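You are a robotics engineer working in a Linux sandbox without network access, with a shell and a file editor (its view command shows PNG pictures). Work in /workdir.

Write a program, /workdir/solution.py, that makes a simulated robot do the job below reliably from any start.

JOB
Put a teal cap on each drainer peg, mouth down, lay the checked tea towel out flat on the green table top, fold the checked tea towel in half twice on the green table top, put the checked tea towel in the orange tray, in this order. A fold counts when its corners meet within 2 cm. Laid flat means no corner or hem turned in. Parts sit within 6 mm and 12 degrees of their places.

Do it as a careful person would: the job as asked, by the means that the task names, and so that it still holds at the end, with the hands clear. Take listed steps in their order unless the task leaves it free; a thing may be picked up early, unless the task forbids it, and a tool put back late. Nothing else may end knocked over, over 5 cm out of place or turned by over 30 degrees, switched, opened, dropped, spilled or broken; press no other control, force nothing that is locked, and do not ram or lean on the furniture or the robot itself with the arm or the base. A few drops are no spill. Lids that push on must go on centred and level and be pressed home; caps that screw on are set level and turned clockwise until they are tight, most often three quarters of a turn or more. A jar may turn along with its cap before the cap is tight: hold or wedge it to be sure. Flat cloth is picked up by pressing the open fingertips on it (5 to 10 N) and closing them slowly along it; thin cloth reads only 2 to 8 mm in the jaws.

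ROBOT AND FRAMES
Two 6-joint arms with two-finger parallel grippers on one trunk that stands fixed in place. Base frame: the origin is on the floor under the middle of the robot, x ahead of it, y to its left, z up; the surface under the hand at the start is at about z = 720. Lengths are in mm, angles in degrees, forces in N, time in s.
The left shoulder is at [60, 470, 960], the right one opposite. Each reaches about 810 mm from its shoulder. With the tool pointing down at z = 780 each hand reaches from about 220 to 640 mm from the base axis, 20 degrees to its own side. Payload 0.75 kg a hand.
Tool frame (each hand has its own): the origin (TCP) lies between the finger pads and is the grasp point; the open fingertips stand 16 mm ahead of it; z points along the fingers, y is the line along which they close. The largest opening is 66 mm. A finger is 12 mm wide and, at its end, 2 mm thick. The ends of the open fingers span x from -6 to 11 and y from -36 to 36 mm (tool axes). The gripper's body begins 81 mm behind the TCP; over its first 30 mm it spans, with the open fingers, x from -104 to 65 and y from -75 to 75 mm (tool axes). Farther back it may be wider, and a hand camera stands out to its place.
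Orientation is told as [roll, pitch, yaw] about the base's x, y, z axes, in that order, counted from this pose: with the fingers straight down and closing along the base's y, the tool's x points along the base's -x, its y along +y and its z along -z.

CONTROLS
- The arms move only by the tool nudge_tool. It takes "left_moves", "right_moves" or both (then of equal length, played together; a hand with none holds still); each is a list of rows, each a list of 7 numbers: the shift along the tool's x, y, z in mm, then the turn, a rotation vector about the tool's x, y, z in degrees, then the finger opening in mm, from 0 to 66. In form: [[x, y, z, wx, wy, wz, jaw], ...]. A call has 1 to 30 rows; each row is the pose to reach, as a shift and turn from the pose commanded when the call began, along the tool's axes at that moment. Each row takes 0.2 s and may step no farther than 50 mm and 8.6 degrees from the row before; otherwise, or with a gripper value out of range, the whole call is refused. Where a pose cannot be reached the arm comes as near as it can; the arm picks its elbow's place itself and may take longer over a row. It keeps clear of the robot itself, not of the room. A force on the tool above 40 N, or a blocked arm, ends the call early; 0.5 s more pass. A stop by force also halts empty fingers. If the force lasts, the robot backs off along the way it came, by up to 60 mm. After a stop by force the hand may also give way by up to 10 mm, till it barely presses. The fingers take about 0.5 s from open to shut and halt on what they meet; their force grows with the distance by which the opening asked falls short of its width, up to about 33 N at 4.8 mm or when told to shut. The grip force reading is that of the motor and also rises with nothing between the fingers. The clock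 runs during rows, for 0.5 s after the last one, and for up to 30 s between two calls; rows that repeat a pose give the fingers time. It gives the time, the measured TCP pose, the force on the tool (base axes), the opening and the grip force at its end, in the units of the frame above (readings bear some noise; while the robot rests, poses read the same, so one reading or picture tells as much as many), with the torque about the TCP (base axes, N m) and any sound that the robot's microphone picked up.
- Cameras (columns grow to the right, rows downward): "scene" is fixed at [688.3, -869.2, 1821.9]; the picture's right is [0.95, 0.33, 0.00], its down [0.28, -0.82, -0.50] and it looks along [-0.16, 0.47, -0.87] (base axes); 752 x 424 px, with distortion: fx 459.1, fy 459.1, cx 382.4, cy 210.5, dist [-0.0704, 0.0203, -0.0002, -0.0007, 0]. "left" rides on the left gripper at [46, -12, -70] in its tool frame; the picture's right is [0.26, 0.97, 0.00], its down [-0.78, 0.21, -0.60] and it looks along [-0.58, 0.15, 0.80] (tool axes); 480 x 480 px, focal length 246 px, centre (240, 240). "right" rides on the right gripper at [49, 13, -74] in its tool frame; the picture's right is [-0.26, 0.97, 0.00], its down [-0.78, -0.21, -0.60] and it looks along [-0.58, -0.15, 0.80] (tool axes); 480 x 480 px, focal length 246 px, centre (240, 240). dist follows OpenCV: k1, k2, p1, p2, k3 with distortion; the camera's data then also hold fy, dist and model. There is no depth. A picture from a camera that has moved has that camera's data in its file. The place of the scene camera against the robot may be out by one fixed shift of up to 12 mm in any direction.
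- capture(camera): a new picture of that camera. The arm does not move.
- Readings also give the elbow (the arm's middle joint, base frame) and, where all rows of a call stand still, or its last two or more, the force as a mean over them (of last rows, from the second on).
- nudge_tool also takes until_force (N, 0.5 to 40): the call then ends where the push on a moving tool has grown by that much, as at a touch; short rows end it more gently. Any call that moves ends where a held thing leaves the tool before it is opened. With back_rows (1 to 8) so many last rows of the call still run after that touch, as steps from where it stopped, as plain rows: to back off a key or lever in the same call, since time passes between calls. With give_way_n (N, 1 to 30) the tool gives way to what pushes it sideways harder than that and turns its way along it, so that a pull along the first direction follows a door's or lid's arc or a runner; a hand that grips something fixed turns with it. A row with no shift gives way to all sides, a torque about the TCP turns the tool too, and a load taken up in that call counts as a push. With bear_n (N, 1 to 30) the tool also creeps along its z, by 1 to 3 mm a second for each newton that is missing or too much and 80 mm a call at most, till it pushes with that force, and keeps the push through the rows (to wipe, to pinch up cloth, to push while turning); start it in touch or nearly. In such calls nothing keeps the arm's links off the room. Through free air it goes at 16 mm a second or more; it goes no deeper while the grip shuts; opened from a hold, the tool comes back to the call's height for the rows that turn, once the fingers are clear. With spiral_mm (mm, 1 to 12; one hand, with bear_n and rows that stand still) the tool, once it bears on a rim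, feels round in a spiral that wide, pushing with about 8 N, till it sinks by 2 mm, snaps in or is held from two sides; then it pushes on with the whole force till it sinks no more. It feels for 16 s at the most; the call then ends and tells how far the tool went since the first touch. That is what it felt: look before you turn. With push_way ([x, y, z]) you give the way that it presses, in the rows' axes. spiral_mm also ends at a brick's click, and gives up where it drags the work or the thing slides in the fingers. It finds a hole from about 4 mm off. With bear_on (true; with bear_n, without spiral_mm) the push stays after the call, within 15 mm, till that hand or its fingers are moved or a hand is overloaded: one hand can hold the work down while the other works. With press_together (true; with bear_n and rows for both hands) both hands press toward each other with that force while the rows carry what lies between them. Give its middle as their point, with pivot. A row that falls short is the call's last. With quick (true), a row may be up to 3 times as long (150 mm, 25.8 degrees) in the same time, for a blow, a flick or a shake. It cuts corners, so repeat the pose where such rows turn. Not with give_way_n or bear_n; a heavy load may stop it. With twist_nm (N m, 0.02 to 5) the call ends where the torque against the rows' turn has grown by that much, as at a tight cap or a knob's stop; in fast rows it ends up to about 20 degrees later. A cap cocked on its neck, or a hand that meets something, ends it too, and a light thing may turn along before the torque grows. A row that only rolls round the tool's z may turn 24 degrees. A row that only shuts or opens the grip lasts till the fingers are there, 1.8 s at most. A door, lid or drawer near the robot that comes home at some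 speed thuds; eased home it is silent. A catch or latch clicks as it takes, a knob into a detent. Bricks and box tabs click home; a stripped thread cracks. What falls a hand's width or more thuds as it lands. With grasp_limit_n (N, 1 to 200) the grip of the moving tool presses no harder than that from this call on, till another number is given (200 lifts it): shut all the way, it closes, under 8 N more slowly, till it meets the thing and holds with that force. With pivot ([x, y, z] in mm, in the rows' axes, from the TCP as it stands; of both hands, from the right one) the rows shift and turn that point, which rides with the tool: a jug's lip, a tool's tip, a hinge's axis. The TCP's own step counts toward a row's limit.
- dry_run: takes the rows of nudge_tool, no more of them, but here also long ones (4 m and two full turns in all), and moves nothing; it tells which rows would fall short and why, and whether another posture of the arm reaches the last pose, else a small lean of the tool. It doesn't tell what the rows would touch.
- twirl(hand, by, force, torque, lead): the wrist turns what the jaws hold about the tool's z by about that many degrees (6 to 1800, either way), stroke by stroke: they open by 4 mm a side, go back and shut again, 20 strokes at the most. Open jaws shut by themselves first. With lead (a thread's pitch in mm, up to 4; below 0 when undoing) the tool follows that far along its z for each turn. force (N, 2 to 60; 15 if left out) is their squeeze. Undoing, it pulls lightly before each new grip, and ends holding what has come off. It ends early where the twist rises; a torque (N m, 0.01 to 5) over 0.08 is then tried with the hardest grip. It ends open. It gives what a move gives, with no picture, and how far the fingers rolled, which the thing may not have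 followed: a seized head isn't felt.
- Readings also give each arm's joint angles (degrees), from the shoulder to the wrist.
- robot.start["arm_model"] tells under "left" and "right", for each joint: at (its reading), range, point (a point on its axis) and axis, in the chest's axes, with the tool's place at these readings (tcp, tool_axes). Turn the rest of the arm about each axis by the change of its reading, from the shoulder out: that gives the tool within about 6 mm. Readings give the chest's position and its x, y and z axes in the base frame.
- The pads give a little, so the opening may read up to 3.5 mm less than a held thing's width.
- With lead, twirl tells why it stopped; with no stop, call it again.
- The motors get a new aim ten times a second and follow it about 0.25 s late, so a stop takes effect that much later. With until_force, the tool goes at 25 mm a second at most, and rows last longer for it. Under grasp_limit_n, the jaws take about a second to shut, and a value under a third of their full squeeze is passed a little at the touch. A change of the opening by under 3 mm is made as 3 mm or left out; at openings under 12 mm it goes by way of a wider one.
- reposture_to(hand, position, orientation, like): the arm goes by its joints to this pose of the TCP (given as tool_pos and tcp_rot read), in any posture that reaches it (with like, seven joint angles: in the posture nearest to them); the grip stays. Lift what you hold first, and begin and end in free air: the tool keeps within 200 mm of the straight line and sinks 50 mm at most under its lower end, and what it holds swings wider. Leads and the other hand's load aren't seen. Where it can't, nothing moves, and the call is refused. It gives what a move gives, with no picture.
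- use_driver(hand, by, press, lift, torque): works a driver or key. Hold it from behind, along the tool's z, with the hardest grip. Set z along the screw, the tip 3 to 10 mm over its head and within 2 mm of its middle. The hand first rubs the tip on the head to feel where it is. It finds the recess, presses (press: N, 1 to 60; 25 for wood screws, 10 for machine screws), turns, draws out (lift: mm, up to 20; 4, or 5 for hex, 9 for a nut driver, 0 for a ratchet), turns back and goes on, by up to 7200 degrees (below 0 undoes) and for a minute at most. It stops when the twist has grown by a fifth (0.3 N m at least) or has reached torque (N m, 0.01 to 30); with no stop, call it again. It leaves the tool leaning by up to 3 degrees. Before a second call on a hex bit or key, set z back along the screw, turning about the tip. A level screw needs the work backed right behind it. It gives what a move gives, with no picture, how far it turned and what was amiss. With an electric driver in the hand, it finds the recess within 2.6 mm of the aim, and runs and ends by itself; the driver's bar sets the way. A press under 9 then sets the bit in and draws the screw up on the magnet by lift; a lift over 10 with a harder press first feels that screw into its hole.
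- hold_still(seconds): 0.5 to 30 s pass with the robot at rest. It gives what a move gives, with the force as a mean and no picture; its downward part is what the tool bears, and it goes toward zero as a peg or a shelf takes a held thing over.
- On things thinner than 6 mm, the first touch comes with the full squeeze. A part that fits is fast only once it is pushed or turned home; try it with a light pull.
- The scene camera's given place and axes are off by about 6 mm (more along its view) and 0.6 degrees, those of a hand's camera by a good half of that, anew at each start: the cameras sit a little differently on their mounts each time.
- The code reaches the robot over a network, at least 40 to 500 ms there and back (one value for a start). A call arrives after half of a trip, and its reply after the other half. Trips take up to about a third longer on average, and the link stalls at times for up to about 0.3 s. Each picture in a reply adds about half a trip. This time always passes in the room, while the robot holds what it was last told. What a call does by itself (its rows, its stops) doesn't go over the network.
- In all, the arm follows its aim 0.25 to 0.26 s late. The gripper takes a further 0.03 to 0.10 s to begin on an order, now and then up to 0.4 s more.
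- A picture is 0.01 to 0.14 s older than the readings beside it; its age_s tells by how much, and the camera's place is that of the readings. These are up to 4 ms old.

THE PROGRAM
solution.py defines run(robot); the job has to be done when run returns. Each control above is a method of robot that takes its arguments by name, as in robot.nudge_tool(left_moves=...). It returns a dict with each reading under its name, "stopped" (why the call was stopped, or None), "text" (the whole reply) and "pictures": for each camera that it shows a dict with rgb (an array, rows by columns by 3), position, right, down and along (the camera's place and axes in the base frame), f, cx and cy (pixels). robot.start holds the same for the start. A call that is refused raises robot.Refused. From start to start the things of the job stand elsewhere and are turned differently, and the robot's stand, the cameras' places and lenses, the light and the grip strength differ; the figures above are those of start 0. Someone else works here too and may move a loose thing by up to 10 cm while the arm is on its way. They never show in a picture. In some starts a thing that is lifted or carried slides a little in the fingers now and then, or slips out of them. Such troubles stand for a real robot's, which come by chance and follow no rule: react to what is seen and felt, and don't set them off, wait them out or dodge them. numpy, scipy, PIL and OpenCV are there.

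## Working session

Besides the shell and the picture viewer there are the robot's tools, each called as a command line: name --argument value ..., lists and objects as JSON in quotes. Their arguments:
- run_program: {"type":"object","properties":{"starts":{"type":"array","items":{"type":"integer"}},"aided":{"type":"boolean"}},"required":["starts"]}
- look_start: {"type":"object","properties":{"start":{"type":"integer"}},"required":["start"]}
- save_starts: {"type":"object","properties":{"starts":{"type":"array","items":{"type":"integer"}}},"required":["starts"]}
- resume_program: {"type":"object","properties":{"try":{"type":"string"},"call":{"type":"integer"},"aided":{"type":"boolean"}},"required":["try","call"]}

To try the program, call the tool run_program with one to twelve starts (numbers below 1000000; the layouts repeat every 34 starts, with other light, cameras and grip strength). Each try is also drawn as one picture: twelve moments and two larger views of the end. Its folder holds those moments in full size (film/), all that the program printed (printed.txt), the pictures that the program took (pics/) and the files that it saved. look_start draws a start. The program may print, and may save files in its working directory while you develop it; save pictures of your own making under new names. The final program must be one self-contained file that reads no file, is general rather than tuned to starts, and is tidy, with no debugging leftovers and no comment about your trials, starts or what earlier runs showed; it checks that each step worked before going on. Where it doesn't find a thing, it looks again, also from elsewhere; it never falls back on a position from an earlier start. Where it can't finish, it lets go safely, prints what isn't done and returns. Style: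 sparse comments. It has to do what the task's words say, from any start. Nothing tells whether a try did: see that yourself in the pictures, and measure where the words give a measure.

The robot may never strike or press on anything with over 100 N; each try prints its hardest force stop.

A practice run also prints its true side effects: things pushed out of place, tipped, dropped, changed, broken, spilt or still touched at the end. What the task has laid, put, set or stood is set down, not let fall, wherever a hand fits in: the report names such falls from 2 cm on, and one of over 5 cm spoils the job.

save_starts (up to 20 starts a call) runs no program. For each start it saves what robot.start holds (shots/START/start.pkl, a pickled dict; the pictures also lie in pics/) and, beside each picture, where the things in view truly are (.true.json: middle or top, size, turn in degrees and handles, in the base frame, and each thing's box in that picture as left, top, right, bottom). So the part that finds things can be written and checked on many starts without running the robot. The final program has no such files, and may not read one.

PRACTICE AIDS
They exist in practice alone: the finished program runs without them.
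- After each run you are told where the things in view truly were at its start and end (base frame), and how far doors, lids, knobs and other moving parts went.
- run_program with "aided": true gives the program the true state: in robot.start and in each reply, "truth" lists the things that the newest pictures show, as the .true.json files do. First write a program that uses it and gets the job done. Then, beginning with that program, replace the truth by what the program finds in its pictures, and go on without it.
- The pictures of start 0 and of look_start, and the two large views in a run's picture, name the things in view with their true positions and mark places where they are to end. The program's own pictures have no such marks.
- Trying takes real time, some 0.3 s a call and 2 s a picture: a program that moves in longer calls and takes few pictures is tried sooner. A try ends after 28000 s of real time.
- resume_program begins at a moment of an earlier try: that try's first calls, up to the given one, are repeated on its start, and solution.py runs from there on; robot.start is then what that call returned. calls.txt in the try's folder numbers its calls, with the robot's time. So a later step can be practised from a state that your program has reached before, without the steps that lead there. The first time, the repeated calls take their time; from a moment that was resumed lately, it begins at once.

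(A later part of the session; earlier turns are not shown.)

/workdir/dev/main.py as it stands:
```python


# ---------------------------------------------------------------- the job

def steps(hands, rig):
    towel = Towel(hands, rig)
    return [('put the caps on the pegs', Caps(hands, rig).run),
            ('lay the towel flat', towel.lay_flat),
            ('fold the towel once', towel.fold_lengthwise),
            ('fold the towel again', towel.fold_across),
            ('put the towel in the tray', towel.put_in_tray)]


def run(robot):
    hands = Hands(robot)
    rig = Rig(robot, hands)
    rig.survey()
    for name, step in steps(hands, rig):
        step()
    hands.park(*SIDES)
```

```bash
cd /workdir; ls; wc -l dev/core.py dev/caps.py dev/cloth.py dev/main.py dev/x10.py
```

```text
__pycache__
b.sh
build.sh
dev
last.sh
pics
runs
shots
show.sh
solution.py
start0
v
  720 dev/core.py
  235 dev/caps.py
  225 dev/cloth.py
   20 dev/main.py
  214 dev/x10.py
 1414 total
```

```bash
cd /workdir; cat dev/core.py
```

```text
"""Caps onto the drainer pegs, then the tea towel: laid flat, folded twice, put in the tray."""
import itertools

import cv2
import numpy as np
from scipy.ndimage import binary_fill_holes, distance_transform_edt, map_coordinates
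from scipy.optimize import least_squares, minimize
from scipy.spatial.transform import Rotation

SIDES = ('left', 'right')
UP = np.array([0., 0., 1.])
TABLE_Z = 720.
TABLE_SIZE = (580., 1180.)
BOARD_Z = 728.
BOARD_SIZE = (170., 300.)
TRAY_Z, TRAY_RIM = 724., 750.
TRAY_SIZE = (300., 230.)
TIP = np.array([3.7, 0., 16.])
DEADBAND = np.array([.27, .35, .42, .15, .1, .25])
STIFFNESS = np.array([60., 265., 227., 15., 37., 15.])


class Trouble(Exception):
    pass


# ---------------------------------------------------------------- geometry

def norm(v):
    return np.linalg.norm(v, axis=-1)


def unit(v):
    v = np.asarray(v, float)
    return v / np.maximum(norm(v), 1e-9)[..., None]


def heading(deg):
    return np.array([np.cos(np.radians(deg)), np.sin(np.radians(deg))])


def bearing(v):
    return np.degrees(np.arctan2(v[1], v[0]))


def wrap(deg, period=360):
    return (deg + period / 2) % period - period / 2


def across(v):
    return np.stack([-v[..., 1], v[..., 0]], -1)


def at_height(xy, z):
    xy = np.asarray(xy, float)[..., :2]
    return np.concatenate([xy, np.broadcast_to(z, xy.shape[:-1])[..., None]], -1)


def turn(rotvec):
    return cv2.Rodrigues(np.radians(np.asarray(rotvec, float)))[0]


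def rotvec(R):
    return Rotation.from_matrix(R).as_rotvec(degrees=True)


def frame(p=(0, 0, 0), R=np.eye(3)):
    T = np.eye(4)
    T[:3, :3], T[:3, 3] = R, p
    return T


def nudged(x):
    return frame(x[:3], turn(x[3:6]))


def apply(T, points):
    return np.asarray(points, float) @ T[:3, :3].T + T[:3, 3]


def shifted(T, by):
    return frame(T[:3, 3] + by, T[:3, :3])


def pose(p, yaw=0., lean=0., roll=0.):
    """Fingertip pose: the camera faces along yaw, and the fingers lean that way from the vertical."""
    return frame(p, turn([0, 0, yaw]) @ turn([0, -lean, 0]) @ turn([roll, 0, 0]) @ np.diag([-1., 1., -1.]))


def blend(A, B, t):
    R = turn(t * rotvec(B[:3, :3] @ A[:3, :3].T)) @ A[:3, :3]
    return frame(A[:3, 3] + t * (B[:3, 3] - A[:3, 3]), R)


def rectangle(place, size):
    u = heading(place[2])
    signs = np.array([[-1, -1], [1, -1], [1, 1], [-1, 1]])
    return np.array(place[:2]) + (signs * size / 2) @ np.array([u, across(u)])


def depth_inside(points, corners):
    """How far points lie within a convex, counter-clockwise polygon (below 0: outside)."""
    inward = across(unit(np.roll(corners, -1, 0) - corners))
    return ((np.asarray(points)[..., None, :2] - corners) * inward).sum(-1).min(-1)


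def sample(image, uv, outside=0.):
    return map_coordinates(image, [uv[..., 1], uv[..., 0]], order=1, cval=outside)


def disc(radius):
    return cv2.getStructuringElement(cv2.MORPH_ELLIPSE, (2 * radius + 1,) * 2)


def morph(mask, op, radius):
    return cv2.morphologyEx(mask.astype(np.uint8), op, disc(radius)) > 0


def blobs(mask, least):
    count, labels, stats, _ = cv2.connectedComponentsWithStats(mask.astype(np.uint8), connectivity=4)
    order = sorted(range(1, count), key=lambda i: -stats[i, 4])
    return [labels == i for i in order if stats[i, 4] >= least]


def pixels(mask):
    return np.argwhere(mask)[:, ::-1].astype(float)


# ---------------------------------------------------------------- arms

class Arm:
    """Joint model of one arm, with the offsets that lie between its readings and the truth."""
    JOINTS = [0, 1, 3, 4, 5, 6]

    def __init__(self, side, start):
        model = start['arm_model'][side]
        chest = np.array(start['chest position'])
        self.side = side
        self.rest = np.array(model['at'])[self.JOINTS]
        self.limits = np.array(model['range'])[self.JOINTS]
        self.axes = unit(np.array(model['axis'])[self.JOINTS])
        self.points = np.array(model['point'])[self.JOINTS] + chest
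        self.tool = frame(model['tcp'] + chest, Rotation.from_matrix(np.array(model['tool_axes']).T).as_matrix())
        self.shoulder = self.points[1]
        self.error = np.zeros(15)
        self.mount_error = np.zeros(6)
        self.mount = None
        self.jaw = 66.
        self.q = self.rest
        self.read(start)
        self.aim = self.q.copy()
        self.goal = self.tip()

    def chain(self, q):
        T, axes, points = np.eye(4), [], []
        for axis, point, angle in zip(self.axes, self.points, q - self.rest):
            axes.append(T[:3, :3] @ axis)
            points.append(apply(T, point))
            R = turn(axis * angle)
            T = T @ frame(point - R @ point, R)
        return T @ self.tool, np.array(axes), np.array(points)

    def true_tool(self, q, error=None):
        error = self.error if error is None else error
        offsets = error[:6].copy()
        if error[12:].any():
            T, _, points = self.chain(q)
            outward = unit((points[4] - self.shoulder)[:2])
            offsets[[1, 2, 4]] += error[12:] * ((T[:2, 3] - points[[1, 2, 4], :2]) @ outward) / 300
        R = turn(error[9:12])
        return frame(self.shoulder - R @ self.shoulder + error[6:9], R) @ self.chain(q + offsets)[0]

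    def tip(self, q=None):
        return self.true_tool(self.q if q is None else q) @ frame(TIP)

    def bulk(self):
        """Convex lumps that together cover the arm."""
        tool, points = self.true_tool(self.q), self.chain(self.q)[2]
        spine = np.r_[points[[1, 2, 4]], [apply(tool, [0, 0, -130])]]
        cube = np.array(list(itertools.product((-1, 1), repeat=3)))
        lumps = [bead + 42 * cube for a, b in zip(spine, spine[1:]) for bead in np.linspace(a, b, 5)]
        lumps.append(apply(tool, cube * [90, 78, 45] + [-20, 0, -120]))
        return lumps + [apply(tool, finger_points(FINGER_HULL, sign, self.width)) for sign in (-1, 1)]

    def solve(self, goal, q, as_read=False):
        """Joint readings, found from q on, that bring the fingertips to the goal; None if there are none."""
        for _ in range(40):
            tool, axes, points = self.chain(q if as_read else q + self.error[:6])
            T = tool if as_read else self.tip(q)
            miss = np.r_[goal[:3, 3] - T[:3, 3], 200 * np.radians(rotvec(goal[:3, :3] @ T[:3, :3].T))]
            if norm(miss) < .05:
                inside = (q > self.limits[:, 0] + 2) & (q < self.limits[:, 1] - 2)
                return q if as_read or (inside.all() and q[2] > 10) else None
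            J = np.r_[np.cross(axes, T[:3, 3] - points).T, 200 * axes.T]
            step = np.degrees(np.linalg.solve(J.T @ J + 4 * np.eye(6), J.T @ miss))
            q = q + step * min(1, 20 / np.abs(step).max())
        return None

    def overreach(self, T):
        """By how much the wrist lies too far out for the arm's length or the shoulder's stop."""
        wrist = T[:3, 3] - 216 * T[:3, 2] - self.shoulder
        return max(norm(wrist) - 572, np.hypot(max(norm(wrist[:2]) - 300, 0), min(wrist[2] - 57, 0)) - 288)

    def eased(self, T, axis=None):
        """Swings the hand about its fingertips, about the axis if one is given, as far as the reach asks."""
        if axis is None:
            axis = np.cross(unit(at_height(T[:3, 3] - self.shoulder, 0)), UP)
        for angle, sign in itertools.product(range(42), (1, -1)):
            swung = frame(T[:3, 3], turn(axis * sign * angle) @ T[:3, :3])
            if self.overreach(swung) < 0:
                return swung
        raise Trouble('the %s hand cannot reach %s' % (self.side, T[:3, 3].round()))

    def read(self, reply):
        name = self.side + '_'
        angles = np.array(reply[name + 'joint angles'])[self.JOINTS]
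        T = self.chain(angles)[0]
        T[:3, 3] = reply[name + 'tool_pos']
        fine = self.solve(T, angles, as_read=True)
        self.q = angles if fine is None or np.abs(fine - angles).max() > .3 else fine
        self.width = reply[name + 'width']
        self.force = np.array(reply.get(name + 'mean force', reply[name + 'ft_force']))

    def joint_path(self, poses):
        q, path = self.q, []
        for T in poses:
            q = self.solve(T, q)
            if q is None:
                raise Trouble('the %s hand cannot reach %s' % (self.side, T[:3, 3].round()))
            path.append(q)

    def aims(self, path):
        """Commands that lead each joint by what its friction holds it back."""
        lead, last, aims = np.clip(self.aim - self.q, -DEADBAND, DEADBAND), self.q, []
        for q in path:
            moving = np.abs(q - last) > DEADBAND / 3
            lead = np.where(moving, np.sign(q - last) * DEADBAND, lead)
            last = np.where(moving, q, last)
            aims.append(q + lead)
        return aims

    def strain(self, q, force):
        """By how much the commands must lead the joints for the fingertips to push with that force."""
        tool, axes, points = self.chain(q)
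        return np.degrees(np.cross(axes, apply(tool, TIP) - points) @ force / 1000 / STIFFNESS)

    def rows(self, aims, jaws):
        back = np.linalg.inv(self.chain(self.aim)[0])
        steps = [back @ self.chain(q)[0] for q in aims]
        return [[*map(float, T[:3, 3]), *map(float, rotvec(T[:3, :3])), float(jaw)] for T, jaw in zip(steps, jaws)]


class Hands:
    """Moves one or both hands; poses are those of the point between the fingertips."""

    def __init__(self, robot):
        self.robot = robot
        self.arms = {side: Arm(side, robot.start) for side in SIDES}

    def __getitem__(self, side):
        return self.arms[side]

    def send(self, aims, jaws=None, free=True, **options):
        jaws = {s: (jaws or {}).get(s, [self[s].jaw] * len(aims[s])) for s in aims}
        reply = self.robot.nudge_tool(**{s + '_moves': self[s].rows(aims[s], jaws[s]) for s in aims}, **options)
        for side, arm in self.arms.items():
            before = arm.q
            arm.read(reply)
            if side in aims:
                arm.jaw = jaws[side][-1]
                arm.aim = arm.q.copy() if reply['stopped'] else aims[side][-1]
                if free:
                    lead = np.clip(arm.aim - arm.q, -2 * DEADBAND, 2 * DEADBAND)
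                    arm.aim = arm.q + np.where(np.abs(arm.q - before) > .2, (lead + np.sign(lead) * DEADBAND) / 2, lead)
        return reply

    def follow(self, paths, step=30., jaws=None, settle=0.):
        """Runs the hands together through their lists of poses, easing in and out."""
        keys = {s: [self[s].tip()] + list(path) for s, path in paths.items()}
        legs = [max(max(norm(k[i + 1][:3, 3] - k[i][:3, 3]) / step,
                        norm(rotvec(k[i + 1][:3, :3] @ k[i][:3, :3].T)) / 6, 1e-3) for k in keys.values())
                for i in range(len(next(iter(keys.values()))) - 1)]
        marks = np.r_[0, np.cumsum(legs)]
        speeds = np.ones(int(np.ceil(marks[-1])) + 1)
        speeds[[0, -1]] = .5
        places = np.interp(np.cumsum(speeds) / speeds.sum() * marks[-1], marks, np.arange(len(marks)))
        aims = {}
        for side, k in keys.items():
            poses = [blend(k[min(int(t), len(legs) - 1)], k[min(int(t) + 1, len(legs))], t - min(int(t), len(legs) - 1))
                     for t in places]
            aims[side] = self[side].aims(self[side].joint_path(poses))
        ease = int(max(norm(self[s].tip(a[0])[:3, 3] - self[s].tip(self[s].aim)[:3, 3]) for s, a in aims.items()) / 36)
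        aims = {s: [*np.linspace(self[s].aim, a[0], ease + 2)[1:-1], *a] for s, a in aims.items()}
        for i in range(0, len(places) + ease, 30):
            part = {s: a[i:i + 30] for s, a in aims.items()}
            reply = self.send(part, {s: [w] * len(part[s]) for s, w in (jaws or {}).items()})
            astray = max(norm(self[s].tip()[:3, 3] - self[s].tip(part[s][-1])[:3, 3]) for s in part)
            if reply['stopped'] or astray > 45:
                raise Trouble('a move was cut short: %s' % reply['stopped'])
        for side in keys:
            self[side].goal = keys[side][-1]
        if settle:
            self.settle(list(keys), settle)

    def move(self, side, goal, step=30., jaw=None, settle=0.):
        self.follow({side: [goal]}, step, None if jaw is None else {side: jaw}, settle)

    def settle(self, sides, within):
        for _ in range(5):
            aims = {}
            for arm in map(self.arms.get, sides):
                off = (arm.goal[:3, 3] - arm.tip()[:3, 3]) * [1, 1, .5]
                if norm(off) > within:
                    miss = arm.joint_path([shifted(arm.tip(), off)])[0] - arm.q
                    lead = np.sign(miss) * np.maximum(np.sign(miss) * (arm.aim - arm.q), .6 * DEADBAND)
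                    aims[arm.side] = [np.where(np.abs(miss) > .07, arm.q + miss + lead, arm.aim)] * 2
            if not aims:
                return
            self.send(aims)

    def press(self, goals, force):
        """Lowers the fingertips onto the goals and leaves them pressing down there."""
        aims = {}
        for side, goal in goals.items():
            arm = self[side]
            way = [blend(arm.tip(), goal, t) for t in (.3, .6, .85, 1)]
            aims[side] = arm.aims(arm.joint_path(way))
            aims[side] += [aims[side][-1] + t * arm.strain(aims[side][-1], -force * UP) for t in (.4, .8, 1, 1)]
            arm.goal = goal
        return self.send(aims, free=False)

    def drag(self, paths, forces, jaws=None):
        """Runs the hands through one pose a row, each pressing down with its force."""
        aims = {s: [q + self[s].strain(q, -forces[s] * UP) for q in self[s].aims(self[s].joint_path(path + path[-1:]))]
                for s, path in paths.items()}
        for i in range(0, len(next(iter(aims.values()))), 30):
            widths = {s: [*w, w[-1]][i:i + 30] for s, w in (jaws or {}).items()}
            if self.send({s: a[i:i + 30] for s, a in aims.items()}, widths, free=False)['stopped']:
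                break

    def rise(self, sides, by):
        self.follow({s: [shifted(self[s].tip(), by * UP)] for s in sides}, 15)

    def park(self, *sides):
        self.follow({s: [pose([330, 420 if s == 'left' else -420, 900])] for s in sides}, 40, {s: 66 for s in sides})

    def set_jaws(self, widths, rows=1, free=True, **options):
        aims = {s: [self[s].aim] * (rows + 1) for s in widths}
        jaws = {s: [*np.linspace(self[s].jaw, w, rows + 1)[1:], w] for s, w in widths.items()}
        return self.send(aims, jaws, free, **options)


# ---------------------------------------------------------------- pictures

def finger_points(local, sign, width):
    return (np.array(local, float) + [0, width / 2, 0]) * [1, sign, 1]


def finger_outline(width):
    """Points on the edges of the fingers that the hand's camera sees against the room, and their directions."""
    edges = [([8.3, 3, 16], [17.1, 19, -25], np.linspace(.08, .6, 12)),
             ([-1, 0, 16], [8.3, 0, 16], np.linspace(.2, .8, 6)),
             ([-20.5, 5, -40], [-1, 0, 16], np.linspace(.1, .95, 16))]
< truncated lines 365-426 >
        return at_height(flat, 1.) @ self.T[:3, :3].T

    def ground(self, uv, z=TABLE_Z):
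        rays = self.rays(uv)
        return (self.T[:3, 3] + rays * ((z - self.T[2, 3]) / np.minimum(rays[..., 2:], -1e-3)))[..., :2]

    def sees(self, points):
        ahead = (np.asarray(points) - self.T[:3, 3]) @ self.T[:3, 2] > 10
        return ahead & (sample(self.hidden.astype(np.float32), self.project(points), 1.) < .01)

    def normals(self, points, ways, T=None):
        uv = self.project(points, T)
        return uv, across(unit(self.project(points + ways, T) - uv))

    def mask_fingers(self):
        T = self.arm.mount @ nudged(self.arm.mount_error)
        mask = np.zeros(self.hidden.shape, np.uint8)
        for sign in (-1, 1):
            uv = self.project(finger_points(FINGER_HULL, sign, self.width), T)
            cv2.fillConvexPoly(mask, cv2.convexHull(np.clip(uv, -9000, 9000).astype(np.int32)), 1)
        mask[int(.86 * len(mask)):] = 1
        self.hidden = morph(mask, cv2.MORPH_DILATE, 2)

    def mask_arm(self, arm):
        mask = np.zeros(self.hidden.shape, np.uint8)
        for lump in arm.bulk():
            ahead = (lump - self.T[:3, 3]) @ self.T[:3, 2] > 15
            if ahead.sum() > 2:
                uv = np.clip(self.project(lump[ahead]), -9000, 9000)
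                cv2.fillConvexPoly(mask, cv2.convexHull(uv.astype(np.int32)), 1)
        self.hidden = self.hidden | morph(mask, cv2.MORPH_DILATE, 2)


class Plan:
    """A level grid onto which pictures are projected."""

    def __init__(self, corners, margin, step):
        self.low, self.step = np.min(corners, 0)[:2] - margin, step
        axes = map(np.arange, self.low, np.max(corners, 0)[:2] + margin, (step, step))
        self.points = np.stack(np.meshgrid(*axes), -1)

    def of(self, view, image, z):
        points = at_height(self.points, z)
        uv = view.project(points).astype(np.float32)
        return cv2.remap(image.astype(np.float32), uv, None, cv2.INTER_LINEAR), view.sees(points)

    def at(self, image, xy):
        return sample(image, (xy - self.low) / self.step)

    def vote(self, views, verdict, z):
        """The verdict (1, -1, or 0 for none) on each point, led by the view that shows it sharpest."""
        votes = 0.
        for view in views:
            value, seen = self.of(view, verdict(view), z)
            rays = at_height(self.points, z) - view.T[:3, 3]
            votes = votes + seen * value * (view.f[0] * rays[..., 2] / norm(rays) ** 2) ** 6
        return np.sign(votes) * (np.abs(votes) > 1e-6)

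    def fit(self, verdicts, size):
        """Centre and angle of the rectangle of that size whose verdicts add up to most."""
        verdicts = verdicts.astype(np.float32)
        middle, steps = np.median(self.points[verdicts > 0], 0), np.arange(-420, 420, 3.)

        def best_at(angle):
            u = heading(angle)
            grid = middle + steps[None, :, None] * u + steps[:, None, None] * across(u)
            sums = cv2.boxFilter(self.at(verdicts, grid), -1, tuple(int(s / 6) * 2 + 1 for s in size), normalize=False)
            return sums.max(), *grid.reshape(-1, 2)[sums.argmax()], angle

        rough = max(map(best_at, range(-90, 90, 4)))[3]
        return np.array(max(map(best_at, rough + np.arange(-3, 3.1, .5)))[1:])


def steepest(image, uv, normals, reach):
    """Where the image rises most along each normal, and by how much."""
    steps = np.arange(-reach - .75, reach + .76, .25)
    values = sample(image, uv[:, None] + steps[:, None] * normals[:, None], np.nan)
    rise = np.nan_to_num(values[:, 6:] - values[:, :-6], nan=-1e3)
    best = rise.argmax(1)
    inner = (best > 0) & (best < rise.shape[1] - 1) & np.isfinite(values).all(1)
    return uv + steps[best + 3][:, None] * normals, np.where(inner, rise.max(1), 0.)


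# ---------------------------------------------------------------- calibration

class Rig:
    """Finds the table, the draining board and the true poses of arms and cameras from the edges they show."""
    ARM_SPREAD = [.7, .7, .7, 3, 2, 3, 4, 4, 4, .4, .4, .4, .3, .3, .3]
    MOUNT_SPREAD = [5, 5, 5, .35, .35, .35]
    SCENE_SPREAD = [10, 10, 14, .6, .6, .6, 1.]

    def __init__(self, robot, hands):
        self.robot, self.hands = robot, hands
        self.table, self.board, self.tray = np.zeros((3, 3))
        self.scene_error = np.zeros(7)
        self.views, self.finger_edges = [], {}

    def look(self, name):
        picture = self.robot.capture(camera=name)['pictures'][name]
        arm = self.hands.arms.get(name)
        view = View(name, picture, arm)
        if arm:
            view.mount = np.linalg.inv(arm.chain(view.q)[0]) @ view.given
            if arm.mount is None:
                arm.mount = view.mount
        self.place(view)
        for other in self.hands.arms.values():
            if other is not arm and self.finger_edges:
                view.mask_arm(other)
        return view

    def place(self, view):
        view.T, view.f = self.camera(view, self.packed())
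        if view.arm:
            view.mask_fingers()

    def packed(self):
        arms = [np.r_[self.hands[s].error, self.hands[s].mount_error] for s in SIDES]
        return np.r_[arms[0], arms[1], self.scene_error, self.table, self.board]

    def unpack(self, x):
        for side, part in zip(SIDES, (x[:21], x[21:42])):
            self.hands[side].error, self.hands[side].mount_error = part[:15], part[15:]
        self.scene_error, self.table, self.board = x[42:49], x[49:52], x[52:55]

    def camera(self, view, x):
        if not view.arm:
            return view.given @ nudged(x[42:48]), view.given_f * (1 + x[48] / 100)
        part = x[21 * SIDES.index(view.name):]
        return view.arm.true_tool(view.q, part[:15]) @ view.mount @ nudged(part[15:21]), view.given_f

    @staticmethod
    def lines(x):
        """Ends of the table's and the board's edges; seen from above, the green lies on their left."""
        table = at_height(rectangle(x[49:52], TABLE_SIZE), TABLE_Z)
        board = at_height(rectangle(x[52:55], BOARD_SIZE)[::-1], BOARD_Z)
        return np.r_[table, board], np.r_[np.roll(table, -1, 0), np.roll(board, -1, 0)]

    def outline(self):
        return rectangle(self.table, TABLE_SIZE)

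    def guess_table(self, view):
        felt = blobs(morph(view.green, cv2.MORPH_OPEN, 2), 400)
        if not felt:
            return False
        low, high = np.percentile(view.ground(pixels(np.any(felt, 0))), [.1, 99.9], axis=0)
        self.table = np.array([high[0] - TABLE_SIZE[0] / 2, (low[1] + high[1]) / 2, 0.])
        return abs(high[1] - low[1] - TABLE_SIZE[1]) < 90

    def guess_board(self, view):
        wood = pixels((view.wood | view.teal) & ~view.hidden)
        wood = wood[depth_inside(view.ground(wood), self.outline()) > 20].astype(int)
        mask = np.zeros(view.wood.shape, bool)
        mask[wood[:, 1], wood[:, 0]] = True
        for blob in blobs(morph(mask, cv2.MORPH_OPEN, 3), 800):
            centre, size, angle = cv2.minAreaRect(view.ground(pixels(blob), BOARD_Z).astype(np.float32))
            if np.abs(np.sort(size) - BOARD_SIZE).max() < 45:
                self.board = np.r_[centre, wrap(angle + (0 if size[0] < size[1] else 90), 180)]
                return True
        return False

    def survey(self):
        hands = self.hands
        table = board = False
        for right in ([330, -400, 1020], [300, -560, 1000], [420, -250, 1020], [230, -330, 1050]):
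            hands.follow({'left': [pose([330, 260, 980], 0, -15)], 'right': [pose(right, 0, -20)]}, 40)
            scene, above = self.look('scene'), self.look('right')
            table = table or self.guess_table(scene)
            board = table and (self.guess_board(scene) or self.guess_board(above))
            if board:
                break
        else:
            raise Trouble('the table and the draining board are not in sight')
        self.views = [scene, above, self.look('left')]
        t, b = at_height(self.table, TABLE_Z), at_height(self.board, TABLE_Z)
        for left, right in ((pose(t + [-150, 400, 150], 50), pose(b + [20, -20, 150], 60)),
                            (pose(t + [-20, 300, 120], -35, 25), pose(b + [-30, 0, 90], 0)),
                            (pose(t + [-160, 220, 140], -75, 5), pose(b + [30, 0, 150], -60)),
                            (pose(t + [-110, 400, 170], -150, -10), pose(b + [50, 230, 130], 55, 25)),
                            (pose(t + [-140, 440, 110], -20, 0), pose(b + [130, 120, 180], 150, -10))):
            hands.follow({'left': [left], 'right': [right]}, 40)
            self.views += [self.look(side) for side in SIDES]
        self.calibrate()
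        self.locate_tray(self.views)

    def locate_tray(self, views):
        plan = Plan(self.outline(), 0, 2.)
        orange = plan.vote(views, lambda view: view.orange * 1. - view.green, TRAY_RIM)
        orange[depth_inside(plan.points, self.outline()) < 20] = 0
        if (orange > 0).sum() * plan.step ** 2 < .3 * np.prod(TRAY_SIZE):
            raise Trouble('the tray is not in sight')
        self.tray = plan.fit(orange, TRAY_SIZE)

    def fit_fingers(self, side):
        views = [v for v in self.views if v.name == side]
        arm, view = self.hands[side], views[0]
        light = np.sqrt(np.mean([np.minimum(v.bright, 140) for v in views], 0))
        points, ways = finger_outline(view.width)
        _, normals = view.normals(points, ways, arm.mount)
        shifts = np.array(list(itertools.product(np.arange(-15, 15.1, 1.5), repeat=3)))
        uv = view.project(points - (shifts @ arm.mount[:3, :3].T)[:, None], arm.mount)
        score = np.clip(sample(light, uv + 2.5 * normals) - sample(light, uv - 2.5 * normals), -2, 2).mean(1)
        arm.mount_error = np.r_[shifts[score.argmax()], 0, 0, 0]
        uv, normals = view.normals(points, ways, arm.mount @ nudged(arm.mount_error))
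        self.finger_edges[side] = view, points, steepest(light ** 2, uv, normals, 4)[0], normals

    def match_roughly(self, view, gate):
        """Pairs the wooden rims of the green with the nearest edge of the model that faces the same way."""
        soft = cv2.GaussianBlur(view.green.astype(np.float32), (0, 0), 2)
        uv = pixels(view.green & ~morph(view.green, cv2.MORPH_ERODE, 1) & ~view.hidden)[::3]
        outward = -unit(np.stack([sample(cv2.Sobel(soft, -1, *d), uv) for d in ((1, 0), (0, 1))], -1))
        wood, green = view.wood.astype(np.float32), view.green.astype(np.float32)
        keep = np.max([sample(wood, uv + d * outward) for d in (2, 3, 5)], 0) > .5
        keep &= sample(green, uv - 5 * outward) > .5
        uv, outward = uv[keep], outward[keep]
        line, share, points, ways = self.edge_samples(view, 4)
        if not len(uv) or not len(line):
            return line[:0], share[:0], uv[:0], uv[:0]
        model, normals = view.normals(points, ways)
        gaps = norm(uv[:, None] - model) + 1e4 * (outward @ normals.T < .9)
        nearest, keep = gaps.argmin(1), gaps.min(1) < gate
        nearest = nearest[keep]
        return line[nearest], share[nearest], uv[keep], normals[nearest]

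    def edge_samples(self, view, spacing):
        starts, ends = self.lines(self.packed())
        counts = (norm(ends - starts) / spacing).astype(int)
        line = np.repeat(np.arange(8), counts)
        share = np.concatenate([np.linspace(.01, .99, n) for n in counts])
        points = starts[line] + share[:, None] * (ends - starts)[line]
        keep = (points - view.T[:3, 3]) @ view.T[:3, 2] > 30
        keep &= np.abs(view.project(points) - view.centre).max(1) < 1.3 * view.centre.max()
        return line[keep], share[keep], points[keep], unit(ends - starts)[line[keep]]

    def match_finely(self, view, reach):
        line, share, points, ways = self.edge_samples(view, 3)
        uv, normals = view.normals(points, ways)
        apart = np.diff(np.floor(np.cumsum(np.r_[0, norm(np.diff(uv, axis=0))]) / 6), prepend=-1) > 0
        found, rise = steepest(view.smooth[..., 0], uv, normals, reach)
        wood, green = view.wood.astype(np.float32), view.green.astype(np.float32)
        keep = apart & (rise > 4) & view.sees(points)
        keep &= np.max([sample(wood, found + d * normals) for d in (1.5, 2.5)], 0) > .5
        keep &= np.max([sample(green, found - d * normals) for d in (4, 8, 12)], 0) > .5
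        return line[keep], share[keep], found[keep], normals[keep]

    def edge_misses(self, view, match, x):
        line, share, uv, normals = match
        starts, ends = self.lines(x)
        points = starts[line] + share[:, None] * (ends - starts)[line]
        return ((view.project(points, *self.camera(view, x)) - uv) * normals).sum(1)

    def adjust(self, matches, tolerance, rounds=2):
        spread = np.r_[(self.ARM_SPREAD + self.MOUNT_SPREAD) * 2, self.SCENE_SPREAD, 1e4, 1e4, 1., 1e4, 1e4, 1e3]
        x = self.packed()

        def finger_misses(side, x):
            view, points, uv, normals = self.finger_edges[side]
            T = view.arm.mount @ nudged(x[21 * SIDES.index(side) + 15:])
            return 2 * ((view.project(points, T) - uv) * normals).sum(1)

        terms = [(lambda x, v=v, m=m: self.edge_misses(v, m, x), v.name, tolerance, .4 / max(tolerance, 1))
                 for v, m in zip(self.views, matches) if len(m[0])]
        terms += [(lambda x, s=s: finger_misses(s, x), s, 2., 1.) for s in self.finger_edges]
        columns = {'left': range(21), 'right': range(21, 42), 'scene': range(42, 49)}
        for _ in range(rounds):
            H, g = np.diag(spread ** -2.), x / spread ** 2
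            for misses, name, scale, weight in terms:
                r = misses(x)
                J = np.zeros((len(r), len(x)))
                for i in [*columns[name], *range(49, 55)]:
                    J[:, i] = (misses(x + .01 * np.eye(len(x))[i]) - r) / .01
                w = weight ** 2 / (1 + (r / scale) ** 2)
                H, g = H + J.T @ (w[:, None] * J), g + J.T @ (w * r)
            x = x - np.linalg.solve(H, g)
        self.unpack(x)
        for view in self.views:
            self.place(view)

    def calibrate(self):
        """Fits everything to the views gathered so far; gives the usual miss of their edges in pixels."""
        for side in SIDES:
            if side not in self.finger_edges and any(v.name == side for v in self.views):
                self.fit_fingers(side)
        for view in self.views:
            self.place(view)
        for gate in (55, 40, 25, 12):
            self.adjust([self.match_roughly(v, gate) for v in self.views], gate / 4)
        for reach in (5, 3):
            matches = [self.match_finely(v, reach) for v in self.views]
            self.adjust(matches, 1.)
        for arm in self.hands.arms.values():
            arm.goal = arm.tip()
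        return [np.median(np.abs(self.edge_misses(v, m, self.packed()))) if len(m[0]) > 10 else np.inf
                for v, m in zip(self.views, matches)]
```

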